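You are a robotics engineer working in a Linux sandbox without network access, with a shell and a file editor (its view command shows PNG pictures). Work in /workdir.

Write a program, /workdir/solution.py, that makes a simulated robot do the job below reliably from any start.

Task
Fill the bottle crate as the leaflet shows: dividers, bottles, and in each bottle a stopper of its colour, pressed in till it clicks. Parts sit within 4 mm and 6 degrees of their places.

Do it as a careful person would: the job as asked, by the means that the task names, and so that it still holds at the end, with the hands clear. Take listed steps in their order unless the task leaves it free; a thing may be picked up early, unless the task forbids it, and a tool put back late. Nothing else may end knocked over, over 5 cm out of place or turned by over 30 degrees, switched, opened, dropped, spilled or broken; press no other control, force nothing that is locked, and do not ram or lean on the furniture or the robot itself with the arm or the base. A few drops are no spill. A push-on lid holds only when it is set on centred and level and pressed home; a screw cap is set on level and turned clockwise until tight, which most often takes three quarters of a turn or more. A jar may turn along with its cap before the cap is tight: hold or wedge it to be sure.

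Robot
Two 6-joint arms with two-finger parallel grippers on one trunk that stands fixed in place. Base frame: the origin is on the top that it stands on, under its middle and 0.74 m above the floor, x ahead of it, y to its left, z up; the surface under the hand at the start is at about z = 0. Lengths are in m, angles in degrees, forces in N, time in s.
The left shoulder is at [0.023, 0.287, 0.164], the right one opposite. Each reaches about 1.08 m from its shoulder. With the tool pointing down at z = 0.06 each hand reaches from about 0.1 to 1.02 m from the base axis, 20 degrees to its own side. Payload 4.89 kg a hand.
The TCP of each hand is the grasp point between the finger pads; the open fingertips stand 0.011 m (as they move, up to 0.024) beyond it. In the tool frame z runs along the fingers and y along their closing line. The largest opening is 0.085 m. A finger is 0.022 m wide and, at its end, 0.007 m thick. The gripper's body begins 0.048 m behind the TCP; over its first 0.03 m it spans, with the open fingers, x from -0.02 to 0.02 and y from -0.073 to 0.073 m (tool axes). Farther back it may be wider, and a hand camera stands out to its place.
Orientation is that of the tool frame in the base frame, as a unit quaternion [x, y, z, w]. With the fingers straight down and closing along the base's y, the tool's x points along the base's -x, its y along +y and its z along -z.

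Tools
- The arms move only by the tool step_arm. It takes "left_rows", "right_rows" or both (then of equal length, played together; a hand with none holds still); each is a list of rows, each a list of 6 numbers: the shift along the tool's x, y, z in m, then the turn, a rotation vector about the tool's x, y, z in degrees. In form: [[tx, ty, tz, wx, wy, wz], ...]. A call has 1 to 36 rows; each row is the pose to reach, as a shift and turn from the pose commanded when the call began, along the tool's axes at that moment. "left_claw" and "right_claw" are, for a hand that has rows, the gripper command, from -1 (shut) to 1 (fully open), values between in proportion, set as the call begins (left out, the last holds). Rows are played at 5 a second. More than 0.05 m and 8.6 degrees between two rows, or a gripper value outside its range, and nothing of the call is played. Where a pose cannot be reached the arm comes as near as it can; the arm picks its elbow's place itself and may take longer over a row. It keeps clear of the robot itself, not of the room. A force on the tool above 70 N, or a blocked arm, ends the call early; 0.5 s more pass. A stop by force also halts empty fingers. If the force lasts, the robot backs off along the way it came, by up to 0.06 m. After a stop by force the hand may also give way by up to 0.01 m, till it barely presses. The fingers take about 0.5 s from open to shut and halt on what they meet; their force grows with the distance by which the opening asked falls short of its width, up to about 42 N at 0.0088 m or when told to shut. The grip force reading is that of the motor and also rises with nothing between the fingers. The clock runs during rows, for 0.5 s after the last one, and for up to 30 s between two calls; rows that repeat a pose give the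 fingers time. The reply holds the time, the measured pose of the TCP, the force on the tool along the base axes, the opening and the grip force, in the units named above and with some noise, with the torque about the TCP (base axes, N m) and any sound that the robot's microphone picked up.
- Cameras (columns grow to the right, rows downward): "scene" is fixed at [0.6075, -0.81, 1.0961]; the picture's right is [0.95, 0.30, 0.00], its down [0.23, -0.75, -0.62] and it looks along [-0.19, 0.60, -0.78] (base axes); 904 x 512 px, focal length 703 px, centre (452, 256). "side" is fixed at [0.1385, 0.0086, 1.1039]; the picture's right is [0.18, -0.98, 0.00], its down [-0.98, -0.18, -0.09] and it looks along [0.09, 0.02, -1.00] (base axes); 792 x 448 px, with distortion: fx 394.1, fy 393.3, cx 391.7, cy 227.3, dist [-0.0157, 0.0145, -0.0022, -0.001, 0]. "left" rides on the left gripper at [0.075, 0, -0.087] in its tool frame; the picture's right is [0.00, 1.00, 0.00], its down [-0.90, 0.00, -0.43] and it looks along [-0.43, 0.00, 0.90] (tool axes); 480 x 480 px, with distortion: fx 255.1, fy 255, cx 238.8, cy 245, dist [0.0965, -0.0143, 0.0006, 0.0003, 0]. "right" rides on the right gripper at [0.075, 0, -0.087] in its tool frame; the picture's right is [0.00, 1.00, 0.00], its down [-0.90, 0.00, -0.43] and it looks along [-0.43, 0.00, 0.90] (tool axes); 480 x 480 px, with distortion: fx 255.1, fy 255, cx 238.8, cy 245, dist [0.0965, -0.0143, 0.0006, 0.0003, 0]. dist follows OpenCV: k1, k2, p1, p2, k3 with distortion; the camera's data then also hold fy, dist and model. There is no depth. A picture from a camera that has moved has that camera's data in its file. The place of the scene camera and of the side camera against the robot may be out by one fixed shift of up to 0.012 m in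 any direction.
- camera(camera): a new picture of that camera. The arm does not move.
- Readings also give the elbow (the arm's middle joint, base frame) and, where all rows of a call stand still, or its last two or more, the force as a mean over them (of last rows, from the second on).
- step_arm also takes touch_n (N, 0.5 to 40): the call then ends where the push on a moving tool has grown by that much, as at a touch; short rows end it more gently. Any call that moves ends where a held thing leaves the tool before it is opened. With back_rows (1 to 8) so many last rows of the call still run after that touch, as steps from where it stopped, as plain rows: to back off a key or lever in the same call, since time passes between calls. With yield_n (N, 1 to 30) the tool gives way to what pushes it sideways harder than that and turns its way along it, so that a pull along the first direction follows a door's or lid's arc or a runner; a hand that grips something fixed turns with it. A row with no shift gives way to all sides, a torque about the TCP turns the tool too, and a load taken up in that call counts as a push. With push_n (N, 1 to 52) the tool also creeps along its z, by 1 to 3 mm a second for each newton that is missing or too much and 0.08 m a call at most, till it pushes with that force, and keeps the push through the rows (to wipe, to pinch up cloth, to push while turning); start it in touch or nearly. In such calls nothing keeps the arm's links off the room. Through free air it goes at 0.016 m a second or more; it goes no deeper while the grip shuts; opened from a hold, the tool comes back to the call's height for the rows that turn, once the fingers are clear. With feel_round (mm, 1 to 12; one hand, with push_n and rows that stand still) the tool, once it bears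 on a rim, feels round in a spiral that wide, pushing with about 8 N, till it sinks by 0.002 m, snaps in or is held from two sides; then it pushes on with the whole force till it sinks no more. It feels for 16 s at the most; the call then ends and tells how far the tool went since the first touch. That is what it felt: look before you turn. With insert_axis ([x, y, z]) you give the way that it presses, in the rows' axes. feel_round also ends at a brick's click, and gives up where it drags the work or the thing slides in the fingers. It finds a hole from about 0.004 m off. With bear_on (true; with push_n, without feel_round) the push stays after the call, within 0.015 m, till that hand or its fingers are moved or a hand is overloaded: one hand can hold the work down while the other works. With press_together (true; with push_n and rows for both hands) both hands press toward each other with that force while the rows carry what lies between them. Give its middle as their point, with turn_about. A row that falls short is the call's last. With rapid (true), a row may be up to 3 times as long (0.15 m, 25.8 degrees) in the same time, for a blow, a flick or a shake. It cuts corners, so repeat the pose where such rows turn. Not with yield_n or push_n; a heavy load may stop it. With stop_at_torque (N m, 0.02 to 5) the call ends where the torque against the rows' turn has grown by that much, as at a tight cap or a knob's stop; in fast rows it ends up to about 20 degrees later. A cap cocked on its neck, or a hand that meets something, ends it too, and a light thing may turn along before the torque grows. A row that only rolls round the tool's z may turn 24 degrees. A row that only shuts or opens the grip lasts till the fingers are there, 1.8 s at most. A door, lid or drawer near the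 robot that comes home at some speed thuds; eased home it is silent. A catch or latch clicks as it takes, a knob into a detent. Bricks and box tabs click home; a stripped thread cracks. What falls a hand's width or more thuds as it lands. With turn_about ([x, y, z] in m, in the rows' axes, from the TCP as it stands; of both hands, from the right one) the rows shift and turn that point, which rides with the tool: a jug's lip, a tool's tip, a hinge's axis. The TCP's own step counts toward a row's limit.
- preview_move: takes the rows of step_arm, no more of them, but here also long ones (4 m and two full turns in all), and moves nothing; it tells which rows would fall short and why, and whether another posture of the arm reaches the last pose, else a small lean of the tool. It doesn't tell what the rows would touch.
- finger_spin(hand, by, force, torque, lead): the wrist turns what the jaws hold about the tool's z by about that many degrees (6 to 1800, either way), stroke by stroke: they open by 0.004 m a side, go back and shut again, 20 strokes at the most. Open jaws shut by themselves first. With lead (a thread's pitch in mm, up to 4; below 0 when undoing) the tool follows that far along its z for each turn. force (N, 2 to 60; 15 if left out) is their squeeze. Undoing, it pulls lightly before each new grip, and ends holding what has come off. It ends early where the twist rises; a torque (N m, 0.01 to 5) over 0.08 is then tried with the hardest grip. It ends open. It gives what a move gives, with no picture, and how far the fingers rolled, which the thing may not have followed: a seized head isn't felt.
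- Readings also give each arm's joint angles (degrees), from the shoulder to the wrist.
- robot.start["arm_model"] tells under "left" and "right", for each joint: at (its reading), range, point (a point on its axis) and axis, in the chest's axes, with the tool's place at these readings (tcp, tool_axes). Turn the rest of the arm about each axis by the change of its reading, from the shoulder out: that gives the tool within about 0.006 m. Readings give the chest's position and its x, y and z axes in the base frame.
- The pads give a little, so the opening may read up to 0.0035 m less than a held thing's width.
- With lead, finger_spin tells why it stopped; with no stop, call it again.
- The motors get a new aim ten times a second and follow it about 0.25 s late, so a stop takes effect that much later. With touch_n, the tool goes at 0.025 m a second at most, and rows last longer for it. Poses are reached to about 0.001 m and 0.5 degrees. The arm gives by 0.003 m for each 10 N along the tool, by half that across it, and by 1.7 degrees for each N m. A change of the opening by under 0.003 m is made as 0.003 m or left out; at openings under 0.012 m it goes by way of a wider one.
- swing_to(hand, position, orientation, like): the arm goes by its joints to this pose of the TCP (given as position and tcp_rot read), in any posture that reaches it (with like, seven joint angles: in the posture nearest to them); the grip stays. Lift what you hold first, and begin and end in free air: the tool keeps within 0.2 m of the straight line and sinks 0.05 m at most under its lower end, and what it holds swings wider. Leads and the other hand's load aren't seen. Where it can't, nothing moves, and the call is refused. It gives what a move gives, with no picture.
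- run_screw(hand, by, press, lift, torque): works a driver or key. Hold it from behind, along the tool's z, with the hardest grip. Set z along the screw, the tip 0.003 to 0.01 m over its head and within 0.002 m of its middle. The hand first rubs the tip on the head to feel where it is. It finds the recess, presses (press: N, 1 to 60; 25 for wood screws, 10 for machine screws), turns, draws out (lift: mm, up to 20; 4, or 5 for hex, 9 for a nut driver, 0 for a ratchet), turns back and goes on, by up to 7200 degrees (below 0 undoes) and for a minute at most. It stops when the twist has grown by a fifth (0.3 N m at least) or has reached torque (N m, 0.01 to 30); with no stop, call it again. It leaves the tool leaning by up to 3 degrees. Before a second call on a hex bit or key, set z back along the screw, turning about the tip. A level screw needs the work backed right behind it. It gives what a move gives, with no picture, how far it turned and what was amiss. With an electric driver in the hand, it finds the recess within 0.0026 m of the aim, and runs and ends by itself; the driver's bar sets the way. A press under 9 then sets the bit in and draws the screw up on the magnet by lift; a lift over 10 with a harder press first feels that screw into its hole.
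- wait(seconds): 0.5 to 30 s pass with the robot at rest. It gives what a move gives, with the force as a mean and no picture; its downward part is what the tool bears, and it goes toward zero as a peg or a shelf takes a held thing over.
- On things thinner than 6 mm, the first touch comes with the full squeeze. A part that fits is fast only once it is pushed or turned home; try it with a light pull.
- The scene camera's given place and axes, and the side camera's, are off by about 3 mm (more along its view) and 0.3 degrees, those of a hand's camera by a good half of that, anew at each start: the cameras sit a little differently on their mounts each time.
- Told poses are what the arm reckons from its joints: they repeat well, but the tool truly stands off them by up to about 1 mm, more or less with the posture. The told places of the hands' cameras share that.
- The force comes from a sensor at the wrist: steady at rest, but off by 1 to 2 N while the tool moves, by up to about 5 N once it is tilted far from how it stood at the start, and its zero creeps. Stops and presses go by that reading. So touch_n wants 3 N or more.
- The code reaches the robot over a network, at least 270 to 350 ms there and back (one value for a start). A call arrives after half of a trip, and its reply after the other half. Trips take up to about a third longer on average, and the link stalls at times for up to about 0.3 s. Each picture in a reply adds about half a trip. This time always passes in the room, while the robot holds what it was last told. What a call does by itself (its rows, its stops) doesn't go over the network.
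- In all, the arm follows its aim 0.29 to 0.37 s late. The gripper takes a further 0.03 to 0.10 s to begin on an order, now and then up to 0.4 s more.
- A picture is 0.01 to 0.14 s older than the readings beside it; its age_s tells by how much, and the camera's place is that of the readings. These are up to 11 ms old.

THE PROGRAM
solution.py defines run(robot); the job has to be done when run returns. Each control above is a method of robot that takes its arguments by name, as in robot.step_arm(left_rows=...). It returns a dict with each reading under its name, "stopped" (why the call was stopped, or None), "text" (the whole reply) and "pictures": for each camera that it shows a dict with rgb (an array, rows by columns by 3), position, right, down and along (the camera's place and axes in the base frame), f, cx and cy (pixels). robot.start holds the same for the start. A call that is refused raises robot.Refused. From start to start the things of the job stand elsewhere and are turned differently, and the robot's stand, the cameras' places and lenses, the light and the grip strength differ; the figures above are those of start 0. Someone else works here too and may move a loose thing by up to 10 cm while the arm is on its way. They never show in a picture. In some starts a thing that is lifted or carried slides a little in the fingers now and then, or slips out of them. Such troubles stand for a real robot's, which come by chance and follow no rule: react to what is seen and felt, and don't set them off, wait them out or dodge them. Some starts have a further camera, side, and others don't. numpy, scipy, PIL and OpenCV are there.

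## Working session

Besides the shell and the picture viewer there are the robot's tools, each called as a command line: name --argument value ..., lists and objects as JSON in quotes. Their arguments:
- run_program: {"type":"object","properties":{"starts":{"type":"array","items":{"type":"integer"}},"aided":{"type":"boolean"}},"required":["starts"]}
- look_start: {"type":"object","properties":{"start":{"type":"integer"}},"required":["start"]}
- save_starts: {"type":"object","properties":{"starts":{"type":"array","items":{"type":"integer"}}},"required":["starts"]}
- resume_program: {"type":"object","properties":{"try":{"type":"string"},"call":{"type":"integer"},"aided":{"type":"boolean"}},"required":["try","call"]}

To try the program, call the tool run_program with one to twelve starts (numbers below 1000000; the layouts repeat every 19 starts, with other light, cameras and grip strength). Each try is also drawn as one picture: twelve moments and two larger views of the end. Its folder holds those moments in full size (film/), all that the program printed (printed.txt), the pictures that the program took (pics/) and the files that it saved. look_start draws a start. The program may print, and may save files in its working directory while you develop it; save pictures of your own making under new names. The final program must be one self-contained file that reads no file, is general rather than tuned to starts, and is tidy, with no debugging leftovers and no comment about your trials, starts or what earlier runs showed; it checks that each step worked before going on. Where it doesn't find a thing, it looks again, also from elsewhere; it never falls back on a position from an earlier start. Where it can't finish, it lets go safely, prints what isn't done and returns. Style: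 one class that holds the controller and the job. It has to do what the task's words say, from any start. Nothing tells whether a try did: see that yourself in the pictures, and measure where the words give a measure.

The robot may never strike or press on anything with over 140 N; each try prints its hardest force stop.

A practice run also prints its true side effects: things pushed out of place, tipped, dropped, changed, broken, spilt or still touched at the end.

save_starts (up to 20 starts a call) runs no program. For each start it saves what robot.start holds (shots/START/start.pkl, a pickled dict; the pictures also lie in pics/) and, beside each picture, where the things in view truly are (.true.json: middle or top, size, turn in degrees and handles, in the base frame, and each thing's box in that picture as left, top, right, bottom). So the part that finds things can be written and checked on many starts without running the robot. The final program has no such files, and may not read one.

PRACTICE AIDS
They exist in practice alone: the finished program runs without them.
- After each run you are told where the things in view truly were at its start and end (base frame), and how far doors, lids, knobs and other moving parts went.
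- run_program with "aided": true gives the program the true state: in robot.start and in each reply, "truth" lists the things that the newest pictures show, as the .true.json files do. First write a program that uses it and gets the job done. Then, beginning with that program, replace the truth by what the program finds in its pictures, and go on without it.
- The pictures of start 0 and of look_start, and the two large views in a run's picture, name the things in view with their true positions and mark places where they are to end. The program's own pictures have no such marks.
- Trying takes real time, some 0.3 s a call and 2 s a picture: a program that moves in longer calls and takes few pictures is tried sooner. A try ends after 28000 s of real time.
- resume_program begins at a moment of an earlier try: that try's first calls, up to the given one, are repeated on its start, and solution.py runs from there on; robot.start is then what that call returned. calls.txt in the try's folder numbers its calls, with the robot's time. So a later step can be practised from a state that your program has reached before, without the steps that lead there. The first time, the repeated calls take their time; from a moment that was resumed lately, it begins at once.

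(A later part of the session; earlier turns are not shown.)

run_program --starts '[106,91,92]' --aided true

```text
start 106: the program ran to its end; ended at 386 s after 175 calls; force stops 0; side effects: none; picture: runs/052_start106/film.png
truly, at the start (base frame, m): slotted divider middle [0.565, -0.188, 0.044], turned -12.0 degrees; slotted divider middle [0.554, -0.243, 0.044], turned -12.0 degrees; cream liqueur bottle middle [0.447, 0.284, 0.075], turned 38.0 degrees; cream liqueur bottle middle [0.513, 0.066, 0.075], turned 7.0 degrees; red liqueur bottle middle [0.143, 0.133, 0.075], turned 86.0 degrees; red liqueur bottle middle [0.359, 0.197, 0.075], turned 36.0 degrees; green liqueur bottle middle [0.255, 0.25, 0.075], turned -46.0 degrees; green liqueur bottle middle [0.381, 0.383, 0.075], turned 115.0 degrees; cream stopper middle [0.203, -0.07, 0.015], turned 29.0 degrees; cream stopper middle [0.444, -0.207, 0.015], turned 24.0 degrees; red stopper middle [0.182, -0.162, 0.015], turned -48.0 degrees; red stopper middle [0.49, -0.418, 0.015], turned -81.0 degrees; green stopper middle [0.189, -0.338, 0.015], turned -101.0 degrees; green stopper middle [0.554, -0.364, 0.015], turned -123.0 degrees; leaflet middle [0.673, 0.105, 0.133], turned -91.0 degrees; bottle crate middle [0.36, -0.01, 0.035], turned -90.0 degrees
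truly, at the end (base frame, m): slotted divider middle [0.358, 0.021, 0.04], turned 0.0 degrees; slotted divider middle [0.358, -0.041, 0.04], turned 0.0 degrees; cream liqueur bottle middle [0.447, 0.284, 0.075], turned 38.0 degrees; cream liqueur bottle middle [0.513, 0.066, 0.075], turned 7.0 degrees; red liqueur bottle middle [0.143, 0.133, 0.075], turned 86.0 degrees; red liqueur bottle middle [0.359, 0.197, 0.075], turned 36.0 degrees; green liqueur bottle middle [0.255, 0.25, 0.075], turned -46.0 degrees; green liqueur bottle middle [0.381, 0.383, 0.075], turned 115.0 degrees; cream stopper middle [0.203, -0.07, 0.015], turned 29.0 degrees; cream stopper middle [0.356, -0.185, 0.015], turned 48.0 degrees; red stopper middle [0.182, -0.162, 0.015], turned -48.0 degrees; red stopper middle [0.49, -0.418, 0.015], turned -81.0 degrees; green stopper middle [0.189, -0.338, 0.015], turned -101.0 degrees; green stopper middle [0.554, -0.364, 0.015], turned -123.0 degrees; bottle crate middle [0.358, -0.01, 0.035], turned -90.0 degrees

start 91: the program ran to its end; ended at 894 s after 384 calls; force stops 0; side effects: none; picture: runs/052_start91/film.png
truly, at the start (base frame, m): slotted divider middle [0.594, -0.219, 0.044], turned -11.0 degrees; slotted divider middle [0.584, -0.274, 0.044], turned -11.0 degrees; cream liqueur bottle middle [0.24, -0.008, 0.075], turned 159.0 degrees; cream liqueur bottle middle [0.232, 0.269, 0.075], turned -163.0 degrees; red liqueur bottle middle [0.366, 0.175, 0.075], turned 2.0 degrees; red liqueur bottle middle [0.452, 0.209, 0.075], turned -156.0 degrees; green liqueur bottle middle [0.423, 0.046, 0.075], turned -169.0 degrees; green liqueur bottle middle [0.192, -0.095, 0.075], turned 15.0 degrees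; cream stopper middle [0.468, -0.479, 0.015], turned 121.0 degrees; cream stopper middle [0.482, -0.269, 0.015], turned -97.0 degrees; red stopper middle [0.419, -0.337, 0.015], turned 52.0 degrees; red stopper middle [0.225, -0.209, 0.015], turned 162.0 degrees; green stopper middle [0.494, -0.077, 0.015], turned -69.0 degrees; green stopper middle [0.163, -0.341, 0.015], turned -140.0 degrees; leaflet middle [0.636, 0.071, 0.133], turned -88.0 degrees; divider rack middle [0.589, -0.246, 0.013], turned -11.0 degrees
truly, at the end (base frame, m): slotted divider middle [0.364, -0.084, 0.04], turned 1.0 degrees; slotted divider middle [0.364, -0.146, 0.04], turned 1.0 degrees; cream liqueur bottle middle [0.24, -0.008, 0.075], turned 159.0 degrees; cream liqueur bottle middle [0.232, 0.269, 0.075], turned -163.0 degrees; red liqueur bottle middle [0.366, 0.175, 0.075], turned 2.0 degrees; red liqueur bottle middle [0.452, 0.209, 0.075], turned -156.0 degrees; green liqueur bottle middle [0.423, 0.046, 0.075], turned -169.0 degrees; green liqueur bottle middle [0.192, -0.095, 0.075], turned 15.0 degrees; cream stopper middle [0.468, -0.479, 0.015], turned 121.0 degrees; cream stopper middle [0.482, -0.269, 0.015], turned -96.0 degrees; red stopper middle [0.419, -0.337, 0.015], turned 52.0 degrees; red stopper middle [0.225, -0.209, 0.015], turned 162.0 degrees; green stopper middle [0.494, -0.077, 0.015], turned -69.0 degrees; green stopper middle [0.163, -0.341, 0.015], turned -140.0 degrees; leaflet middle [0.636, 0.071, 0.133], turned -88.0 degrees; bottle crate middle [0.364, -0.115, 0.035], turned -90.0 degrees

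start 92: the program ran to its end; ended at 217 s after 101 calls; force stops 0; side effects: none; picture: runs/052_start92/film.png
truly, at the start (base frame, m): slotted divider middle [0.468, -0.188, 0.044], turned -15.0 degrees; slotted divider middle [0.454, -0.242, 0.044], turned -15.0 degrees; cream liqueur bottle middle [0.229, 0.034, 0.075], turned 104.0 degrees; cream liqueur bottle middle [0.436, 0.27, 0.075], turned 7.0 degrees; red liqueur bottle middle [0.411, 0.376, 0.075], turned 179.0 degrees; red liqueur bottle middle [0.495, 0.112, 0.075], turned -127.0 degrees; green liqueur bottle middle [0.523, 0.374, 0.075], turned -53.0 degrees; green liqueur bottle middle [0.127, 0.08, 0.075], turned 167.0 degrees; cream stopper middle [0.324, -0.161, 0.015], turned 78.0 degrees; cream stopper middle [0.44, -0.44, 0.015], turned 26.0 degrees; red stopper middle [0.198, -0.064, 0.015], turned 101.0 degrees; red stopper middle [0.119, -0.251, 0.015], turned -15.0 degrees; green stopper middle [0.412, -0.334, 0.015], turned -99.0 degrees; green stopper middle [0.589, -0.178, 0.015], turned -178.0 degrees; leaflet middle [0.658, 0.095, 0.133], turned -91.0 degrees; bottle crate middle [0.36, -0.01, 0.035], turned -90.0 degrees
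truly, at the end (base frame, m): slotted divider middle [0.363, 0.019, 0.04], turned 180.0 degrees; slotted divider middle [0.363, -0.043, 0.04], turned -1.0 degrees; cream liqueur bottle middle [0.229, 0.034, 0.075], turned 104.0 degrees; cream liqueur bottle middle [0.436, 0.27, 0.075], turned 7.0 degrees; red liqueur bottle middle [0.411, 0.376, 0.075], turned 179.0 degrees; red liqueur bottle middle [0.495, 0.112, 0.075], turned -127.0 degrees; green liqueur bottle middle [0.523, 0.374, 0.075], turned -53.0 degrees; green liqueur bottle middle [0.127, 0.08, 0.075], turned 167.0 degrees; cream stopper middle [0.324, -0.161, 0.015], turned 78.0 degrees; cream stopper middle [0.44, -0.44, 0.015], turned 26.0 degrees; red stopper middle [0.198, -0.064, 0.015], turned 101.0 degrees; red stopper middle [0.119, -0.251, 0.015], turned -15.0 degrees; green stopper middle [0.412, -0.334, 0.015], turned -99.0 degrees; green stopper middle [0.589, -0.178, 0.015], turned -178.0 degrees; bottle crate middle [0.363, -0.012, 0.035], turned -90.0 degrees; divider rack middle [0.461, -0.215, 0.013], turned -15.0 degrees
```

```bash
cd /workdir; ./sumup 052; for s in 106 91 92; do echo == $s; grep -E "DROP|FLIP|orient|Trying|stopped|Not done|filled" runs/052_start$s/log.txt runs/052_start$s/printed.txt | cut -c1-220 | sed 's/^[^:]*://' | head -60; done
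```

```text
== 052_start91 snaps 0 thuds 0 leant 0 puts 6 END t 893.5 cpu 139 The crate is filled.
      1    the divider slipped out of the fingers.
      1    no divider can be reached.
      1    the fingers did not close on the divider.
      1    the divider does not show where it should be.
      1    no divider can be reached.
      1    the divider stopped 43 mm above its seat.
      1    the divider stopped 26 mm above its seat.
      1    the divider stopped 28 mm above its seat.
      1    the divider did not stay as it was set down.
      3    the divider stopped 62 mm above its seat.
== 052_start92 snaps 0 thuds 0 leant 0 puts 0 END t 216.6 cpu 29 The crate is filled.
      1    the divider slipped out of the fingers.
== 052_start106 snaps 0 thuds 0 leant 0 puts 0 END t 386.1 cpu 102 The crate is filled.
      2    the divider slipped out of the fingers.
== 106
DROP divider [0.515, -0.124, 0.085]
Trying again: the divider slipped out of the fingers.
  orient trust 32 err [-0.8, 1.6, 1.8] tilt 1.9/0 dyaw -0.1
  orient trust 32 err [-2.8, -0.3, 2.7] tilt 13.0/0 dyaw -0.5
  orient trust 34 err [-2.5, 1.4, 0.7] tilt 8.0/0 dyaw -0.5
  orient trust 34 err [-1.9, -1.8, 15.2] tilt 9.8/0 dyaw -2.9
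  orient trust 40 err [-0.4, 0.3, 0.2] tilt 0.3/0 dyaw -0.3
    #60 t117.0 r n17 {} [0.5229, -0.2192, 0.1661] e [-177.0, -224.3, -0.1, -0.1, -0.1, 10.9] F [0.1, 0.3, 0.9] T [-0.05, 0.0, 0.01] w 0.0 stopped in row 6 (right hand): the held thing left the t
Trying again: the divider slipped out of the fingers.
  orient trust 40 err [-0.4, 0.3, 0.2] tilt 0.3/0 dyaw -0.3
  orient trust 40 err [-0.4, 0.3, 0.2] tilt 0.3/0 dyaw -0.3
  orient trust 21 err [-1.5, 0.4, 6.0] tilt 13.0/10 dyaw -1.1
  orient trust 40 err [-2.3, 2.2, 23.9] tilt 5.2/0 dyaw -0.4
  orient trust 21 err [-0.3, 0.8, 5.2] tilt 12.4/10 dyaw -0.1
  orient trust 40 notruth
  orient trust 21 err [-0.4, 0.7, 5.0] tilt 12.4/10 dyaw -0.1
  orient trust 21 err [2.7, 2.6, 5.9] tilt 2.5/0 dyaw -0.9
  orient trust 40 err [3.1, 0.7, -0.4] tilt 10.1/10 dyaw -0.5
  orient trust 40 err [2.6, 1.0, -1.7] tilt 10.9/10 dyaw -1.8
  orient trust 7 err [2.6, -1.7, 12.5] tilt 11.9/0 dyaw -3.3
  orient trust 5 err [1.3, 0.1, 7.3] tilt 10.3/10 dyaw -0.5
  orient trust 28 err [-1.6, -0.5, 6.5] tilt 6.3/0 dyaw -2.6
  orient trust 5 err [1.8, 0.7, 0.9] tilt 12.4/10 dyaw -2.1
  orient trust 28 err [-1.9, -1.7, 4.9] tilt 5.2/0 dyaw -1.1
  orient trust 28 err [0.8, -0.7, -0.0] tilt 0.0/0 dyaw -0.3
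    #136 t312.0 l n11 {'touch_n': 5} [0.3344, 0.0204, 0.0742] e [0.9, 0.4, -4.5, -0.1, -0.5, 0.0] F [0.3, -0.3, 0.0] T [0.04, 0.03, 0.04] w 0.0059 stopped in row 10 (left) TOUCH's line, as far a
    #142 t323.4 l n20 {'touch_n': 4} [0.3608, 0.0206, 0.0964] e [-0.6, -0.1, -8.6, 0.2, 0.6, 0.5] F [0.2, 0.3, 0.8] T [-0.01, -0.01, 0.04] w 0.0 stopped in row 19 (left) TOUCH's line, as far alo
  orient trust 5 err [3.1, -1.8, -1.1] tilt 10.0/10 dyaw -1.5
  orient trust 5 err [0.9, -0.2, 0.1] tilt 10.2/10 dyaw -0.2
    #158 t362.0 l n11 {'touch_n': 5} [0.334, -0.0416, 0.0745] e [-0.2, -0.6, -5.3, -0.1, -0.4, -0.2] F [0.0, 0.2, 1.3] T [0.03, -0.01, 0.03] w 0.0059 stopped in row 9 (left) TOUCH's line, as far
    #164 t373.4 l n20 {'touch_n': 4} [0.3596, -0.0409, 0.0963] e [-0.6, 0.4, -8.5, -0.0, 0.3, -0.1] F [-0.1, -0.2, 1.7] T [0.03, -0.02, 0.05] w 0.0 stopped in row 19 (left) TOUCH's line, as far 
The crate is filled.
== 91
DROP divider [0.567, -0.25, 0.101]
Trying again: the divider slipped out of the fingers.
  orient trust 29 err [-0.3, 1.0, 5.3] tilt 60.9/67 dyaw -23.3
  orient trust 40 err [0.2, 0.5, 4.2] tilt 59.8/67 dyaw -20.2
    #72 t142.0 l n11 {'touch_n': 5} [0.3825, -0.0796, 0.0747] e [0.4, 0.1, -4.8, 0.1, -0.0, -0.2] F [0.0, 0.1, 1.8] T [0.01, 0.08, -0.04] w 0.0059 stopped in row 9 (left) TOUCH's line, as far alo
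    #78 t153.6 l n20 {'touch_n': 4} [0.365, -0.0808, 0.0953] e [0.5, 0.4, -7.5, -0.2, 0.1, 0.1] F [-0.5, -0.5, 0.9] T [0.07, -0.07, 0.02] w 0.0 stopped in row 20 (left) TOUCH's line, as far along
Trying again: no divider can be reached.
  orient trust 40 err [-1.7, 1.0, 6.1] tilt 63.8/89 dyaw -13.5
  orient trust 40 err [-3.1, 1.4, 4.3] tilt 70.7/89 dyaw -20.8
  orient trust 40 err [0.4, 1.8, 0.6] tilt 87.3/89 dyaw -77.6
  orient trust 40 err [-0.9, 0.6, -2.1] tilt 89.2/89 dyaw -86.1
    #96 t201.0 l n32 {'touch_n': 3} [0.4963, -0.209, 0.0474] e [-0.6, 0.0, -2.8, -0.0, 0.0, -0.1] F [-0.6, -0.6, 1.0] T [0.07, -0.02, 0.02] w 0.0399 stopped in row 32 (left) TOUCH's line, as far 
  orient trust 40 err [-0.8, -1.1, -3.4] tilt 90.4/90 dyaw 88.3
  orient trust 40 err [0.1, -0.0, -0.8] tilt 90.3/90 dyaw 89.2
    #115 t253.5 l n5 {'touch_n': 4} [0.3168, -0.1416, 0.104] e [4.1, -0.5, -2.1, 0.0, -0.2, -0.1] F [1.7, 0.5, 5.9] T [-0.08, -0.5, 0.12] w 0.064 stopped in row 5 (left) TOUCH's line, as far alon
  orient trust 40 err [-1.6, 0.1, 1.6] tilt 89.5/90 dyaw -89.4
FLIP
  orient trust 40 err [-5.8, 0.5, 24.7] tilt 93.9/90 dyaw 89.1
  orient trust 40 err [-5.3, 0.0, 26.9] tilt 91.3/90 dyaw 88.3
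  orient trust 40 err [-9.6, 2.2, 28.2] tilt 93.2/90 dyaw 86.3
    #134 t301.4 l n36 {'touch_n': 4} [0.3022, -0.1448, 0.1424] e [-4.5, 0.5, -25.6, 0.1, 0.2, -0.1] F [0.8, 0.0, 0.0] T [0.02, 0.04, 0.03] w 0.0644 stopped in row 26 (left) TOUCH's line, as far a
  orient trust 40 err [-3.0, -0.2, 24.0] tilt 93.7/90 dyaw -85.9
  orient trust 40 err [-0.7, -0.3, 21.9] tilt 93.8/90 dyaw -87.7
  orient trust 40 err [1.7, -0.4, 18.3] tilt 95.2/90 dyaw -89.1
Trying again: the fingers did not close on the divider.
Trying again: the divider does not show where it should be.
  orient trust 40 err [1.5, 9.6, -12.0] tilt 94.2/90 dyaw -14.9
  orient trust 40 err [4.5, -12.6, -15.9] tilt 99.3/90 dyaw 9.3
Trying again: no divider can be reached.
  orient trust 4 err [-2.0, -2.0, 1.5] tilt 90.8/90 dyaw 89.4
  orient trust 4 err [-2.0, -2.4, 2.6] tilt 89.7/90 dyaw 89.7
  orient trust 40 err [-2.0, -0.7, 2.6] tilt 89.9/90 dyaw 88.9
  orient trust 40 err [-1.2, -0.9, -3.0] tilt 89.7/90 dyaw 89.6
    #190 t430.5 r n5 {'touch_n': 4} [0.4153, -0.1416, 0.1227] e [-3.2, -0.6, -1.6, 0.1, -0.5, 0.0] F [0.0, 0.2, 1.9] T [-0.02, 0.09, -0.01] w 0.064 stopped in row 5 (right) TOUCH's line, as far a
  orient trust 40 err [0.8, -0.6, -0.6] tilt 89.7/90 dyaw 88.3
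  orient trust 40 err [-0.1, 15.5, -7.5] tilt 91.0/90 dyaw 90.0
  orient trust 40 err [-0.3, 14.8, -6.4] tilt 91.9/90 dyaw 89.5
  orient trust 40 err [0.5, 7.3, -4.1] tilt 99.0/90 dyaw 89.4
  orient trust 40 err [0.1, 8.4, -3.6] tilt 97.9/90 dyaw 89.8
    #211 t482.5 r n16 {'touch_n': 20} [0.3299, -0.1416, 0.1147] e [-10.4, 0.3, -36.8, 0.2, -0.2, -0.1] F [0.7, 0.0, 2.5] T [0.02, 0.0, 0.01] w 0.0059 stopped in row 7 (right) TOUCH's line, as far
Trying again: the divider stopped 43 mm above its seat.
    #220 t509.4 r n16 {'touch_n': 20} [0.3857, -0.1437, 0.0986] e [-6.7, 0.3, -20.3, 0.2, -1.1, -0.0] F [0.2, -0.2, 2.4] T [-0.02, 0.21, 0.04] w 0.0059 stopped in row 13 (right) TOUCH's line, as 
Trying again: the divider stopped 26 mm above its seat.
    #228 t529.2 r n16 {'touch_n': 20} [0.3887, -0.1451, 0.1001] e [-6.3, 0.4, -22.0, 0.0, 0.4, 0.1] F [0.5, 0.4, 1.5] T [-0.02, 0.06, 0.01] w 0.0059 stopped in row 12 (right) TOUCH's line, as far
Trying again: the divider stopped 28 mm above its seat.
    #237 t550.2 r n16 {'touch_n': 4} [0.206, 0.1263, 0.0583] e [-1.6, 5.7, -7.9, 0.3, 0.1, 0.0] F [-0.3, 0.2, 0.5] T [-0.07, -0.05, 0.08] w 0.0059 stopped in row 13 (right) TOUCH's line, as far a
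  orient trust 40 notruth
Trying again: the divider did not stay as it was set down.
  orient trust 40 err [-1.3, 1.5, 0.3] tilt 89.8/90 dyaw -35.6
  orient trust 40 err [-1.3, 1.5, 0.3] tilt 89.7/90 dyaw 15.1
  orient trust 40 err [0.5, 1.1, 0.4] tilt 89.8/90 dyaw 47.6
  orient trust 40 err [0.3, 0.3, 0.0] tilt 90.0/90 dyaw -45.0
    #268 t629.6 l n36 {'touch_n': 4} [0.3229, -0.1443, 0.1141] e [-5.5, -0.0, -3.1, -0.2, -0.0, -0.3] F [0.9, 0.0, 4.7] T [-0.02, -0.57, 0.01] w 0.064 stopped in row 35 (left) TOUCH's line, as fa
  orient trust 40 err [-2.3, -0.2, -0.2] tilt 90.1/90 dyaw 89.9
  orient trust 40 err [0.9, -1.4, -1.0] tilt 88.3/90 dyaw -89.7
    #284 t669.8 l n36 {'touch_n': 4} [0.4171, -0.1457, 0.1365] e [-2.1, 0.2, -7.7, 0.4, -6.1, 0.0] F [-0.1, 0.6, 4.5] T [-0.07, -0.43, 0.08] w 0.0059 stopped in row 17 (left) TOUCH's line, as far
    #286 t674.3 l n35 {'touch_n': 4} [0.4171, -0.1472, 0.1382] e [-3.9, 0.4, -9.5, -0.4, -5.9, 0.2] F [0.2, 0.3, 8.1] T [0.01, -0.4, 0.02] w 0.0059 stopped in row 13 (left) TOUCH's line, as far a
    #288 t678.9 l n32 {'touch_n': 4} [0.4184, -0.144, 0.1363] e [-1.7, -0.2, -9.1, 0.1, -6.2, 0.0] F [0.0, -0.4, 4.3] T [-0.03, -0.35, -0.01] w 0.0059 stopped in row 13 (left) TOUCH's line, as fa
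    #291 t690.1 l n9 {'touch_n': 4} [0.4135, -0.1453, 0.1383] e [-6.5, -0.2, -7.0, 0.2, 0.4, -0.2] F [0.7, 0.1, 5.0] T [-0.03, -0.34, 0.03] w 0.0059 stopped in row 3 (left) TOUCH's line, as far a
    #293 t696.0 l n35 {'touch_n': 4} [0.4175, -0.1456, 0.1363] e [-0.9, 0.1, -9.9, 0.1, -5.4, 0.1] F [0.7, 0.6, 4.5] T [-0.1, -0.47, 0.1] w 0.0059 stopped in row 18 (left) TOUCH's line, as far al
== 92
DROP divider [0.469, -0.189, 0.073]
Trying again: the divider slipped out of the fingers.
  orient trust 27 err [3.1, -2.5, 3.8] tilt 1.4/0 dyaw -0.9
  orient trust 27 err [1.7, -1.4, 2.8] tilt 1.7/0 dyaw -0.9
  orient trust 36 err [0.5, -1.1, 1.2] tilt 3.7/0 dyaw -1.0
  orient trust 36 err [1.6, -0.2, 0.0] tilt 0.0/0 dyaw -0.5
    #65 t144.3 r n11 {'touch_n': 5} [0.3863, 0.0206, 0.0733] e [0.1, -0.5, -4.1, 0.1, -0.4, 0.0] F [-0.2, -0.5, 1.2] T [0.06, -0.01, 0.02] w 0.0061 stopped in row 10 (right) TOUCH's line, as far 
    #71 t156.0 r n20 {'touch_n': 4} [0.3641, 0.0193, 0.095] e [-0.4, 0.3, -7.2, 0.2, 0.3, 0.2] F [0.0, 0.3, 1.2] T [-0.04, 0.0, 0.02] w 0.0 stopped in row 20 (right) TOUCH's line, as far along as
    #87 t194.9 r n11 {'touch_n': 5} [0.3874, -0.0425, 0.0741] e [0.4, -0.1, -5.4, -0.2, -0.2, 0.1] F [-0.2, -0.6, 1.8] T [0.08, 0.05, 0.01] w 0.0061 stopped in row 9 (right) TOUCH's line, as far 
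    #93 t207.1 r n20 {'touch_n': 4} [0.3648, -0.0435, 0.095] e [-0.3, -0.3, -7.2, 0.2, -0.1, 0.3] F [0.2, -0.1, 1.5] T [0.01, 0.04, 0.01] w 0.0 stopped in row 20 (right) TOUCH's line, as far alon
The crate is filled.
```

```bash
cd /workdir; cat story; cat sumup; ./story runs/052_start106 "" 600 | cut -c1-200 | head -120
```

```text
#!/bin/bash
# ./story RUNDIR [regex on STEP] : short account of troubled steps
awk -v pat="$2" '/^STEP/{buf=$2" "$3": "; t=0; on=($0~pat)} 
/^DROP/{buf=buf" DROP"$3$4$5; t=1} /^Trying/{s=$0; sub(/Trying again: (the )?/,"",s); if(s!~/slipped/||!d) buf=buf" !"s; t=1} /^  pick/{buf=buf" P"substr($2,1,1) ($3==k?"":substr($3,1,1)) $7} /^  put_down/{buf=buf" put"} /^  insert/{buf=buf" ins"} /^  press/{buf=buf" press"} /^  drag/{buf=buf" DRAG"}
/^RESULT/{if(t&&on) print buf" => "$NF; t=0} /^STEP/{} /^END|^CRASH|^Not done/{print}' $1/log.txt | sed -e 's/ out of the fingers//g' -e 's/ where it should be//g' -e 's/above its seat/above/g' -e 's/ on their way to the [a-z]*//g' | cut -c1-${3:-420}
#!/bin/bash
# usage: ./sumup RUN
for d in $(ls -d runs/$1_start* | sort -V); do f=$d/log.txt; [ -f $f ] || f=$d/printed.txt
echo "== ${d#runs/} snaps $(grep -c 'heard: snap' $f) thuds $(grep -c -i 'thud' $f) leant $(grep -c leant $f) puts $(grep -c put_down $f) $(grep -E '^END' $f) $(grep -E 'filled|Not done' $f | cut -c1-90)"
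grep -E "Trying|CRASH|withdrawn" $f | sed 's/Trying again: /   /' | cut -c1-130 | uniq -c; done
divider None:  Pld0 ins DROP[0.515,-0.124,0.085] !divider slipped. Prd0 ins !divider slipped. Pld6 ins press => True
END t 386.1 cpu 102
```

```bash
cd /workdir; awk '/#237/{p=1} p' runs/052_start91/log.txt | cut -c1-230 | head -150
```

```text
    #237 t550.2 r n16 {'touch_n': 4} [0.206, 0.1263, 0.0583] e [-1.6, 5.7, -7.9, 0.3, 0.1, 0.0] F [-0.3, 0.2, 0.5] T [-0.07, -0.05, 0.08] w 0.0059 stopped in row 13 (right) TOUCH's line, as far along as the tool got
    #238 t552.1 r n3 {'right_claw': -0.71} [0.206, 0.1263, 0.0583] e [-0.0, -0.0, -0.0, -0.0, 0.0, -0.0] F [-0.3, 0.4, -0.1] T [-0.06, -0.07, 0.1] w 0.0129 
    #239 t553.8 r n3 {'right_claw': -0.48} [0.206, 0.1263, 0.0583] e [-0.0, -0.0, -0.0, -0.0, 0.0, -0.0] F [-0.2, 0.4, -0.1] T [-0.05, -0.04, 0.09] w 0.022 
    #240 t555.8 r n5 {} [0.2466, 0.1405, 0.1135] e [-0.3, -0.2, 0.0, -0.0, 0.0, -0.0] F [-0.5, -0.3, -1.1] T [-0.02, 0.01, 0.03] w 0.022 
    #241 picture 46 right
  orient trust 40 notruth
      askew  divider#753 [0.213, 0.131] 1 notruth
  measure divider#753 False share 0.56 moved [0.0, 0.0, 0.0] notruth
Trying again: the divider did not stay as it was set down.
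    #242 t559.1 r n3 {'right_claw': -0.15} [0.2466, 0.1405, 0.1135] e [-0.3, -0.2, 0.0, 0.0, 0.0, -0.0] F [-0.2, 0.3, -1.1] T [-0.09, 0.05, 0.07] w 0.036 
    #243 t560.3 r n1 {} [0.2466, 0.1405, 0.1135] e [-0.3, -0.2, 0.0, 0.0, 0.0, -0.0] F [-0.4, 0.2, -0.9] T [-0.06, 0.02, 0.07] w 0.036 
    #245 t571.5 r n32 {'right_claw': 1.0} [0.4291, 0.1555, 0.3636] e [0.6, 0.5, 0.1, 0.3, -0.1, -0.1] F [0.7, 0.4, 0.8] T [-0.11, 0.07, 0.04] w 0.0847 
    #246 t573.5 r n5 {'right_claw': 1.0} [0.4605, 0.1507, 0.3696] e [0.3, 0.7, 0.5, 0.3, 0.2, -0.1] F [0.8, 0.5, 1.2] T [-0.17, 0.08, 0.04] w 0.0847 
    #247 picture 47 right
      new  divider#1007 [0.16, 0.128] askew err [0.8, 2.0, 2.6] tilt 86.0/90 dyaw -3.5 
    #249 t578.5 r n12 {'right_claw': 1.0} [0.3302, 0.151, 0.3704] e [-0.1, 1.0, -0.4, 0.0, -0.1, -0.1] F [1.1, 0.4, 0.1] T [-0.05, 0.13, 0.04] w 0.0847 
    #250 picture 48 right
  orient trust 40 err [-1.3, 1.5, 0.3] tilt 89.8/90 dyaw -35.6
      askew  divider#1007 [0.158, 0.127] 2 err [-1.3, 1.5, 0.3] tilt 89.8/90 dyaw -35.6
    #252 t583.0 r n6 {'right_claw': 1.0} [0.3302, 0.0008, 0.37] e [-0.2, 0.8, -0.1, 0.0, -0.1, -0.1] F [0.3, 1.4, 0.5] T [-0.19, 0.01, 0.09] w 0.0851 
    #253 picture 49 right
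  orient trust 40 err [-1.3, 1.5, 0.3] tilt 89.7/90 dyaw 15.1
      askew  divider#1007 [0.158, 0.127] 3 err [-1.3, 1.5, 0.3] tilt 89.7/90 dyaw 15.1
    #256 t592.2 r n12 {} [0.1246, -0.2275, 0.6621] e [-1.1, 1.2, -1.2, 0.2, -0.1, -0.4] F [0.8, 0.6, 0.4] T [-0.09, 0.12, 0.01] w 0.0847 
    #258 t598.8 l n26 {'left_claw': 0.88} [0.211, 0.0998, 0.0869] e [-0.4, 1.6, 1.5, -0.5, -0.1, 0.2] F [-0.4, -0.5, 0.7] T [0.02, -0.06, -0.02] w 0.0801 
  pick left divider [0.158, 0.127] lean 15 cost 3.59
    #259 picture 50 left
  orient trust 40 err [0.5, 1.1, 0.4] tilt 89.8/90 dyaw 47.6
      askew  divider#1007 [0.16, 0.127] 4 err [0.5, 1.1, 0.4] tilt 89.8/90 dyaw 47.6
  orient trust 40 err [0.3, 0.3, 0.0] tilt 90.0/90 dyaw -45.0
  measure divider#1007 True share 0.95 moved [-0.2, -0.7, -0.3] err [0.3, 0.3, 0.0] tilt 90.0/90 dyaw -45.0
    #260 t603.2 l n2 {} [0.2107, 0.1033, 0.0666] e [-0.8, 2.1, 1.2, -0.5, -0.3, 0.3] F [-0.2, 0.1, 1.0] T [-0.07, -0.05, 0.0] w 0.0801 
    #261 t606.2 l n10 {'touch_n': 5} [0.202, 0.114, 0.0207] e [0.4, -0.4, 0.1, -0.1, 0.3, -0.1] F [-0.5, -0.4, 0.2] T [0.02, -0.06, -0.01] w 0.0801 
    #262 t608.0 l n3 {'left_claw': -1.0} [0.2019, 0.114, 0.0209] e [0.5, -0.5, -0.1, -0.1, 0.3, -0.1] F [-0.4, 0.0, 0.4] T [-0.05, -0.06, -0.01] w 0.064 
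    #263 t609.6 l n3 {} [0.2019, 0.1139, 0.0409] e [0.4, -0.5, -0.1, -0.1, 0.3, -0.1] F [0.0, -0.1, 0.5] T [-0.02, -0.04, -0.04] w 0.064 
  put_down
    #265 t619.4 l n34 {} [0.3096, -0.1296, 0.194] e [0.5, 0.6, 0.2, -0.2, 0.1, -0.1] F [1.6, 0.4, 5.1] T [-0.03, -0.55, 0.07] w 0.064 
    #266 picture 51 left
  measure_load divider [0.91, 0.91, 0.56, 0.6] change [-0.7, -0.7, -0.2, 0.4, -0.1, -0.1] err [-0.2, -0.4, -0.3] tilt 89.9/90 dyaw 89.1
    #267 t621.8 l n2 {} [0.3225, -0.1444, 0.1774] e [1.5, 0.1, 0.4, -0.2, -0.0, -0.3] F [0.9, 0.3, 5.2] T [-0.06, -0.65, 0.08] w 0.064 
    #268 t629.6 l n36 {'touch_n': 4} [0.3229, -0.1443, 0.1141] e [-5.5, -0.0, -3.1, -0.2, -0.0, -0.3] F [0.9, 0.0, 4.7] T [-0.02, -0.57, 0.01] w 0.064 stopped in row 35 (left) TOUCH's line, as far along as the tool got
    #269 t631.4 l n3 {'left_claw': 0.66} [0.323, -0.1443, 0.1142] e [-0.1, -0.0, -0.1, 0.0, -0.0, 0.0] F [0.7, 0.1, 5.0] T [-0.02, -0.58, 0.03] w 0.0707 
    #270 t633.2 l n3 {'left_claw': 0.88} [0.323, -0.1443, 0.1142] e [-0.1, -0.0, -0.1, 0.0, -0.0, 0.0] F [0.8, 0.3, 4.8] T [-0.04, -0.56, 0.05] w 0.0801 
    #271 t635.2 l n5 {} [0.3865, -0.1447, 0.1427] e [-0.2, 0.2, 0.3, 0.0, -0.0, 0.0] F [0.8, 0.7, 5.0] T [-0.08, -0.59, 0.11] w 0.0801 
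    #272 picture 52 left
      askew  divider#1007 [0.309, -0.112] 0 err [1.8, 1.0, 0.7] tilt 90.0/90 dyaw 88.2
  orient trust 40 err [-2.3, -0.2, -0.2] tilt 90.1/90 dyaw 89.9
  measure divider#1007 True share 0.96 moved [-5.1, -1.2, -0.9] err [-2.3, -0.2, -0.2] tilt 90.1/90 dyaw 89.9
    #274 t643.5 l n31 {'left_claw': -0.48} [0.2866, -0.2316, 0.1637] e [-0.0, -0.6, 0.2, -0.2, -0.2, 0.4] F [-0.9, -0.2, -1.3] T [0.12, -0.09, -0.11] w 0.0217 
  pick left divider [0.304, -0.113] lean 46 cost 3.24
    #275 picture 53 left
      askew  divider#1007 [0.304, -0.113] 0 err [-2.3, -0.2, -0.2] tilt 90.1/90 dyaw 89.9
  orient trust 40 err [0.9, -1.4, -1.0] tilt 88.3/90 dyaw -89.7
  measure divider#1007 True share 0.83 moved [3.2, -1.2, -1.8] err [0.9, -1.4, -1.0] tilt 88.3/90 dyaw -89.7
    #276 t647.5 l n2 {} [0.2893, -0.2156, 0.1497] e [-0.1, -0.2, 0.2, -0.0, 0.2, 0.3] F [-0.5, 0.3, -1.5] T [0.07, -0.08, -0.08] w 0.0217 
    #277 t650.4 l n10 {'touch_n': 5} [0.2967, -0.1817, 0.1158] e [0.6, -0.5, -0.2, -0.0, 0.2, 0.3] F [-0.6, 0.2, -1.7] T [0.12, -0.09, -0.09] w 0.0217 
    #278 t652.2 l n3 {'left_claw': -1.0} [0.2966, -0.1818, 0.1158] e [0.6, -0.6, -0.3, -0.0, 0.2, 0.3] F [-0.7, 0.0, -1.7] T [0.13, -0.12, -0.1] w 0.0059 
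    #279 t655.0 l n9 {} [0.2967, -0.1822, 0.2] e [0.2, -0.5, -0.5, -0.0, 0.2, 0.3] F [-0.3, -0.2, -2.3] T [0.2, -0.03, -0.09] w 0.0059 
  insert
    #281 t662.4 l n30 {} [0.395, -0.1306, 0.1689] e [-0.6, 0.4, 0.3, 0.2, -0.0, -0.3] F [0.9, 0.4, 4.1] T [-0.04, -0.37, 0.06] w 0.0059 
    #282 picture 54 left
  measure crate#36 True share 0.90 moved [2.0, -0.5, 0.0] err [0.2, -0.2, 0.0] tilt 0.0/0 dyaw -0.3
  measure_load divider [0.85, 0.83, 0.65, 0.57] change [1.4, -0.1, -1.6, 0.0, 0.7, 0.0] err [-1.6, -0.1, -0.3] tilt 0.5/2 dyaw 0.3
    #283 t665.5 l n4 {} [0.4164, -0.1458, 0.1491] e [-0.4, 0.2, 0.2, 0.4, -0.0, -0.0] F [0.6, 0.8, 4.5] T [-0.14, -0.49, 0.11] w 0.0059 
    #284 t669.8 l n36 {'touch_n': 4} [0.4171, -0.1457, 0.1365] e [-2.1, 0.2, -7.7, 0.4, -6.1, 0.0] F [-0.1, 0.6, 4.5] T [-0.07, -0.43, 0.08] w 0.0059 stopped in row 17 (left) TOUCH's line, as far along as the tool got
    #285 t671.0 l n1 {} [0.4174, -0.1469, 0.1466] e [0.4, 0.1, 0.1, -0.3, 0.2, 0.2] F [1.5, 0.1, 3.9] T [-0.04, -0.35, 0.0] w 0.0059 
    #286 t674.3 l n35 {'touch_n': 4} [0.4171, -0.1472, 0.1382] e [-3.9, 0.4, -9.5, -0.4, -5.9, 0.2] F [0.2, 0.3, 8.1] T [0.01, -0.4, 0.02] w 0.0059 stopped in row 13 (left) TOUCH's line, as far along as the tool got
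    #287 t675.5 l n1 {} [0.4177, -0.144, 0.1441] e [2.5, -0.2, 1.4, -0.0, 0.3, -0.2] F [1.1, -0.1, 3.1] T [-0.02, -0.28, 0.0] w 0.0059 
    #288 t678.9 l n32 {'touch_n': 4} [0.4184, -0.144, 0.1363] e [-1.7, -0.2, -9.1, 0.1, -6.2, 0.0] F [0.0, -0.4, 4.3] T [-0.03, -0.35, -0.01] w 0.0059 stopped in row 13 (left) TOUCH's line, as far along as the tool got
    #289 t680.4 l n2 {} [0.4164, -0.1452, 0.1555] e [-0.2, -0.3, 0.9, 0.3, 0.5, -0.1] F [1.5, 0.2, 4.7] T [-0.05, -0.44, 0.01] w 0.0059 
    #290 t688.6 l n36 {'touch_n': 4} [0.4135, -0.1453, 0.1383] e [-0.6, -0.2, -1.0, 0.2, 0.4, -0.2] F [0.3, 0.2, 6.9] T [-0.03, -0.33, 0.02] w 0.0059 
    #291 t690.1 l n9 {'touch_n': 4} [0.4135, -0.1453, 0.1383] e [-6.5, -0.2, -7.0, 0.2, 0.4, -0.2] F [0.7, 0.1, 5.0] T [-0.03, -0.34, 0.03] w 0.0059 stopped in row 3 (left) TOUCH's line, as far along as the tool got
    #292 t691.5 l n2 {} [0.4147, -0.1459, 0.1471] e [-0.5, 0.4, 0.3, 0.1, 0.2, 0.1] F [0.9, 0.1, 4.1] T [-0.03, -0.41, 0.01] w 0.0059 
    #293 t696.0 l n35 {'touch_n': 4} [0.4175, -0.1456, 0.1363] e [-0.9, 0.1, -9.9, 0.1, -5.4, 0.1] F [0.7, 0.6, 4.5] T [-0.1, -0.47, 0.1] w 0.0059 stopped in row 18 (left) TOUCH's line, as far along as the tool got
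    #294 t697.2 l n1 {} [0.4188, -0.1451, 0.1463] e [0.2, -0.4, 0.7, 0.1, 0.6, 0.0] F [0.8, 0.0, 3.9] T [-0.03, -0.4, 0.0] w 0.0059 
    #295 t700.3 l n35 {'touch_n': 4} [0.4185, -0.1453, 0.1386] e [-4.7, -0.2, -9.3, 0.1, -5.5, 0.1] F [0.1, 0.0, 5.0] T [-0.03, -0.4, 0.02] w 0.0059 stopped in row 12 (left) TOUCH's line, as far along as the tool got
    #296 t701.5 l n1 {} [0.4172, -0.148, 0.1467] e [0.2, 0.1, 0.1, -0.5, -0.1, -0.1] F [1.9, 0.1, 4.1] T [-0.01, -0.31, 0.01] w 0.0059 
    #297 t704.9 l n35 {'touch_n': 4} [0.4181, -0.1476, 0.1382] e [-3.2, -0.3, -10.2, -0.4, -6.1, -0.1] F [1.0, 1.0, 6.9] T [0.09, -0.35, 0.0] w 0.0059 stopped in row 13 (left) TOUCH's line, as far along as the tool got
    #298 t706.1 l n1 {} [0.417, -0.1434, 0.1448] e [1.5, 0.3, 1.5, 0.0, -0.0, 0.2] F [1.4, 0.5, 4.1] T [-0.07, -0.38, 0.07] w 0.0059 
    #299 t709.4 l n35 {'touch_n': 4} [0.4172, -0.1441, 0.1362] e [-2.5, 1.0, -8.1, 0.0, -6.1, 0.2] F [1.5, 0.1, 4.1] T [-0.05, -0.36, 0.04] w 0.0059 stopped in row 12 (left) TOUCH's line, as far along as the tool got
Trying again: the divider stopped 62 mm above its seat.
    #300 t710.8 l n2 {} [0.4167, -0.1438, 0.1686] e [-0.2, -0.3, 0.5, -0.0, 0.0, -0.0] F [1.1, 0.5, 3.5] T [-0.07, -0.33, 0.06] w 0.0059 
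  insert
    #302 t712.9 l n4 {} [0.3995, -0.1303, 0.1692] e [0.0, -0.2, 0.8, 0.0, 0.0, -0.1] F [1.7, 0.7, 4.2] T [-0.09, -0.29, 0.09] w 0.0059 
    #303 picture 55 left
  measure crate#36 True share 0.88 moved [1.3, -0.2, 0.0] err [0.5, -0.5, 0.0] tilt 0.0/0 dyaw -0.0
  measure_load divider [0.8, 0.8, 0.63, 0.56] change [1.4, 0.0, -0.2, 0.1, 0.2, 0.0] err [-2.4, -0.1, -0.5] tilt 0.2/1 dyaw -0.4
    #304 t715.9 l n4 {} [0.4192, -0.1452, 0.1486] e [-0.3, -0.5, 0.7, -0.1, 0.3, -0.1] F [1.1, 0.5, 4.0] T [-0.08, -0.4, 0.08] w 0.0059 
    #305 t719.6 l n36 {'touch_n': 4} [0.4197, -0.1458, 0.139] e [-4.0, -0.5, -8.1, -0.1, -5.8, -0.1] F [0.7, 0.7, 5.0] T [-0.09, -0.42, 0.1] w 0.0059 stopped in row 14 (left) TOUCH's line, as far along as the tool got
    #306 t720.8 l n1 {} [0.4214, -0.147, 0.1472] e [0.1, -0.5, -0.8, 0.0, 0.2, -0.1] F [1.2, 0.7, 4.9] T [-0.07, -0.45, 0.09] w 0.0059 
    #307 t723.9 l n35 {'touch_n': 4} [0.4214, -0.1472, 0.1395] e [-4.3, -0.4, -10.9, 0.0, -6.0, -0.1] F [0.9, 0.8, 5.1] T [-0.09, -0.38, 0.09] w 0.0059 stopped in row 12 (left) TOUCH's line, as far along as the tool got
    #308 t725.1 l n1 {} [0.4201, -0.1451, 0.1469] e [-0.5, 0.2, 0.4, 0.0, 0.0, -0.1] F [1.2, 0.3, 4.2] T [-0.06, -0.39, 0.04] w 0.0059 
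    #309 t728.2 l n35 {'touch_n': 4} [0.4196, -0.1452, 0.139] e [-5.2, 0.2, -9.3, 0.0, -6.0, -0.1] F [1.5, 0.0, 5.0] T [-0.05, -0.33, 0.04] w 0.0059 stopped in row 12 (left) TOUCH's line, as far along as the tool got
    #310 t729.7 l n2 {} [0.4214, -0.1463, 0.1561] e [0.2, 0.1, -0.8, -0.1, -0.2, 0.1] F [0.6, 0.4, 4.0] T [-0.06, -0.44, 0.06] w 0.0059 
    #311 t737.9 l n36 {'touch_n': 4} [0.4176, -0.1464, 0.1384] e [-0.3, 0.2, -1.5, -0.1, -0.2, 0.1] F [0.1, 0.5, 7.4] T [-0.01, -0.35, 0.04] w 0.0059 
    #312 t739.5 l n9 {'touch_n': 4} [0.4176, -0.1464, 0.1384] e [-6.2, 0.1, -7.5, -0.1, -0.2, 0.1] F [0.6, 0.1, 4.9] T [0.0, -0.36, 0.03] w 0.0059 stopped in row 4 (left) TOUCH's line, as far along as the tool got
    #313 t740.9 l n2 {} [0.4183, -0.1459, 0.1467] e [-0.2, -0.3, 0.4, 0.1, 0.2, -0.0] F [0.6, 0.8, 4.1] T [-0.11, -0.44, 0.09] w 0.0059 
    #314 t745.0 l n36 {'touch_n': 4} [0.4195, -0.1458, 0.1361] e [-1.8, -0.5, -8.6, 0.0, -6.1, -0.1] F [1.3, 0.5, 4.8] T [-0.03, -0.43, 0.06] w 0.0059 stopped in row 16 (left) TOUCH's line, as far along as the tool got
    #315 t746.1 l n1 {} [0.4226, -0.1466, 0.1468] e [-0.1, 0.4, 0.1, -0.1, 0.4, 0.2] F [0.7, 0.0, 4.2] T [-0.04, -0.43, 0.0] w 0.0059 
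    #316 t749.2 l n35 {'touch_n': 4} [0.4222, -0.1464, 0.1394] e [-5.1, 0.1, -10.0, -0.1, -5.6, 0.1] F [1.3, -0.1, 5.2] T [-0.03, -0.38, 0.02] w 0.0059 stopped in row 11 (left) TOUCH's line, as far along as the tool got
    #317 t750.4 l n1 {} [0.4203, -0.1482, 0.1465] e [-0.1, -0.4, 0.5, 0.0, -0.1, -0.1] F [1.1, 0.6, 3.7] T [-0.09, -0.36, 0.07] w 0.0059 
    #318 t753.6 l n35 {'touch_n': 4} [0.4205, -0.1484, 0.1387] e [-4.4, -0.3, -9.7, 0.0, -6.1, -0.1] F [1.0, 0.9, 5.8] T [-0.07, -0.47, 0.11] w 0.0059 stopped in row 12 (left) TOUCH's line, as far along as the tool got
    #319 t754.8 l n1 {} [0.4212, -0.1436, 0.1475] e [-0.3, -0.2, -0.8, 0.3, 0.0, 0.1] F [1.3, 0.4, 5.1] T [-0.07, -0.5, 0.05] w 0.0059 
    #320 t758.0 l n35 {'touch_n': 4} [0.4202, -0.144, 0.1385] e [-4.5, 0.1, -9.4, 0.4, -6.0, 0.2] F [0.5, 0.0, 5.3] T [-0.03, -0.42, 0.04] w 0.0059 stopped in row 12 (left) TOUCH's line, as far along as the tool got
Trying again: the divider stopped 62 mm above its seat.
    #321 t759.4 l n2 {} [0.421, -0.1434, 0.1696] e [0.6, -0.6, -0.5, -0.0, 0.1, -0.0] F [1.3, 0.5, 4.1] T [-0.08, -0.37, 0.05] w 0.0059 
  insert
    #323 t761.5 l n4 {} [0.4036, -0.1306, 0.1701] e [0.1, -0.1, -0.6, -0.2, -0.0, 0.1] F [0.1, -0.1, 4.0] T [0.0, -0.44, 0.01] w 0.0059 
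    #324 picture 56 left
  measure crate#36 True share 0.89 moved [1.0, -0.3, 0.0] err [0.5, -0.7, 0.0] tilt 0.0/0 dyaw 0.3
  measure_load divider [0.79, 0.77, 0.67, 0.56] change [0.1, 0.0, -0.1, 0.1, 0.1, 0.0] err [-2.5, -0.1, -0.8] tilt 0.6/1 dyaw 0.0
    #325 t764.3 l n4 {} [0.4215, -0.1455, 0.1489] e [0.0, -0.3, -0.3, -0.3, 0.2, -0.1] F [-0.1, 0.8, 4.0] T [-0.1, -0.5, 0.12] w 0.0059 
    #326 t767.9 l n36 {'touch_n': 4} [0.4219, -0.1458, 0.1393] e [-3.5, -0.3, -10.3, -0.2, -5.8, -0.1] F [0.3, 0.4, 5.4] T [-0.04, -0.5, 0.1] w 0.0059 stopped in row 14 (left) TOUCH's line, as far along as the tool got
    #327 t769.1 l n1 {} [0.421, -0.1476, 0.1468] e [-0.1, 0.2, 0.0, -0.1, -0.2, -0.2] F [0.8, 0.1, 4.3] T [-0.02, -0.46, 0.01] w 0.0059 
    #328 t772.2 l n34 {'touch_n': 4} [0.4207, -0.1475, 0.1388] e [-4.6, 0.1, -9.7, -0.1, -6.3, -0.3] F [-0.3, -0.3, 5.2] T [-0.03, -0.42, -0.01] w 0.0059 stopped in row 11 (left) TOUCH's line, as far along as the tool got
    #329 t773.4 l n1 {} [0.4213, -0.1444, 0.147] e [-0.1, -0.4, -0.3, 0.1, 0.2, 0.2] F [0.9, 0.4, 3.9] T [-0.04, -0.4, 0.04] w 0.0059 
    #330 t776.4 l n34 {'touch_n': 4} [0.4205, -0.1446, 0.139] e [-4.9, -0.2, -9.7, 0.2, -5.9, 0.4] F [0.4, 0.4, 4.7] T [-0.05, -0.41, 0.09] w 0.0059 stopped in row 11 (left) TOUCH's line, as far along as the tool got
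    #331 t777.8 l n2 {} [0.4217, -0.1457, 0.1557] e [0.4, -0.4, -0.4, -0.2, -0.0, -0.2] F [1.4, 0.8, 4.1] T [-0.08, -0.4, 0.1] w 0.0059 
    #332 t786.1 l n36 {'touch_n': 4} [0.4178, -0.146, 0.1382] e [-0.9, -0.1, -1.8, -0.3, -0.2, -0.1] F [0.5, 0.0, 5.3] T [0.0, -0.43, 0.02] w 0.0059 stopped in row 36 (left) TOUCH's line, as far along as the tool got
    #333 t787.5 l n2 {} [0.4188, -0.1463, 0.1469] e [-0.3, 0.2, 0.1, 0.2, 0.1, -0.0] F [0.8, 0.1, 3.8] T [-0.01, -0.39, 0.03] w 0.0059 
    #334 t791.1 l n34 {'touch_n': 4} [0.4197, -0.146, 0.1362] e [-2.0, -0.1, -8.6, 0.2, -5.8, 0.0] F [1.3, 0.2, 3.9] T [0.02, -0.35, 0.01] w 0.0059 stopped in row 14 (left) TOUCH's line, as far along as the tool got
    #335 t792.3 l n1 {} [0.4225, -0.1466, 0.1465] e [-0.2, 0.5, 0.6, 0.0, 0.1, 0.0] F [0.6, 0.0, 4.2] T [-0.01, -0.44, -0.01] w 0.0059 
    #336 t795.2 l n34 {'touch_n': 4} [0.4233, -0.1461, 0.1395] e [-4.7, 0.0, -10.6, 0.2, -5.9, 0.0] F [0.9, 0.0, 5.6] T [-0.02, -0.45, 0.02] w 0.0059 stopped in row 10 (left) TOUCH's line, as far along as the tool got
    #337 t796.4 l n1 {} [0.4204, -0.1484, 0.1468] e [-0.5, -0.1, 0.5, -0.1, -0.0, 0.3] F [1.1, 0.4, 3.8] T [-0.02, -0.36, 0.05] w 0.0059 
    #338 t799.5 l n35 {'touch_n': 4} [0.4207, -0.1479, 0.1385] e [-4.4, -0.6, -9.5, -0.1, -6.0, 0.4] F [1.5, 1.1, 5.3] T [-0.03, -0.41, 0.09] w 0.0059 stopped in row 11 (left) TOUCH's line, as far along as the tool got
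    #339 t800.7 l n1 {} [0.4203, -0.1442, 0.1467] e [-0.4, 0.5, 0.6, -0.3, 0.2, -0.3] F [1.1, 0.6, 4.3] T [-0.07, -0.4, 0.07] w 0.0059 
    #340 t803.8 l n34 {'touch_n': 4} [0.4201, -0.1442, 0.1384] e [-4.7, 0.5, -9.0, -0.1, -5.9, -0.4] F [-0.4, 0.7, 7.6] T [-0.05, -0.44, 0.1] w 0.0059 stopped in row 12 (left) TOUCH's line, as far along as the tool got
Trying again: the divider stopped 62 mm above its seat.
    #341 t805.2 l n2 {} [0.4202, -0.1444, 0.1672] e [2.1, 0.2, 1.5, -0.0, 0.0, 0.0] F [1.1, 0.4, 4.3] T [-0.05, -0.41, 0.03] w 0.0059 
  put_down
    #343 t812.5 l n27 {} [0.1992, 0.1349, 0.1102] e [-0.0, -0.2, -0.6, -0.1, 0.0, 0.1] F [1.4, 0.1, 4.1] T [-0.02, -0.29, 0.04] w 0.0059 
    #344 picture 57 left
  measure_load divider [0.86, 0.85, 0.7, 0.61] change [0.4, 0.0, -0.6, 0.0, 0.2, 0.0] err [-3.2, -0.2, -1.2] tilt 0.3/1 dyaw 0.0
    #345 t814.6 l n2 {} [0.2115, 0.1199, 0.0956] e [-0.3, -0.3, -0.4, 0.0, 0.1, 0.1] F [0.6, 0.7, 3.8] T [-0.09, -0.37, 0.11] w 0.0059 
    #346 t818.7 l n16 {'touch_n': 4} [0.2117, 0.1198, 0.0693] e [-3.5, -0.2, -3.8, 0.2, -0.3, 0.1] F [0.5, 0.3, 4.2] T [-0.05, -0.4, 0.04] w 0.0059 stopped in row 16 (left) TOUCH's line, as far along as the tool got
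    #347 t820.5 l n3 {'left_claw': -0.71} [0.2118, 0.1198, 0.0693] e [0.1, -0.0, -0.1, -0.0, 0.0, 0.0] F [0.5, 0.1, 4.4] T [-0.02, -0.4, 0.01] w 0.0129 
    #348 t822.2 l n3 {'left_claw': -0.48} [0.2118, 0.1198, 0.0693] e [0.1, -0.0, -0.1, -0.0, 0.0, 0.0] F [0.6, 0.1, 4.5] T [-0.03, -0.4, 0.03] w 0.022 
    #349 t824.2 l n5 {} [0.2629, 0.1202, 0.118] e [0.0, -0.8, -0.7, -0.0, 0.0, 0.0] F [1.0, 0.1, 4.2] T [-0.05, -0.31, 0.0] w 0.022 
    #350 picture 58 left
  measure divider#1007 True share 0.89 moved [3.7, 0.0, 0.0] err [-1.3, 0.0, -0.0] tilt 0.0/0 dyaw -0.3
    #353 t830.4 l n17 {} [0.4984, 0.1653, 0.3819] e [-0.3, -1.8, -0.7, -0.1, -0.1, -0.3] F [-0.3, 0.2, 0.3] T [-0.04, -0.06, -0.01] w 0.022 
    #355 t835.3 r n18 {'right_claw': -0.48} [0.1378, 0.1189, 0.136] e [0.8, -1.3, -0.0, 0.2, 0.1, -0.1] F [1.3, 0.3, 1.4] T [-0.05, 0.17, 0.02] w 0.0224 
  pick right divider [0.164, 0.12] lean 0 cost 1.71
    #356 picture 59 right
  measure divider#1007 True share 0.93 moved [0.5, -0.1, 0.0] err [-0.8, -0.1, 0.0] tilt 0.0/0 dyaw -0.1
    #357 t837.4 r n2 {} [0.1382, 0.1188, 0.1144] e [1.0, -1.2, 0.6, 0.1, 0.2, -0.4] F [0.4, 0.4, 1.2] T [-0.07, 0.04, 0.02] w 0.0224 
    #358 t840.5 r n10 {'touch_n': 5} [0.1394, 0.1204, 0.0658] e [0.7, -0.7, 0.2, 0.1, 0.2, -0.4] F [0.2, 0.1, 1.5] T [-0.02, 0.0, 0.02] w 0.0224 
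    #359 t842.3 r n3 {'right_claw': -1.0} [0.1393, 0.1204, 0.0658] e [0.8, -0.7, 0.2, 0.1, 0.2, -0.4] F [0.7, -0.1, 1.7] T [-0.04, 0.06, 0.0] w 0.0059 
    #360 t843.9 r n3 {} [0.1389, 0.1204, 0.0857] e [1.2, -0.7, 0.3, 0.1, 0.2, -0.4] F [0.7, 0.3, -0.2] T [-0.05, 0.08, 0.0] w 0.0059 
  insert
```

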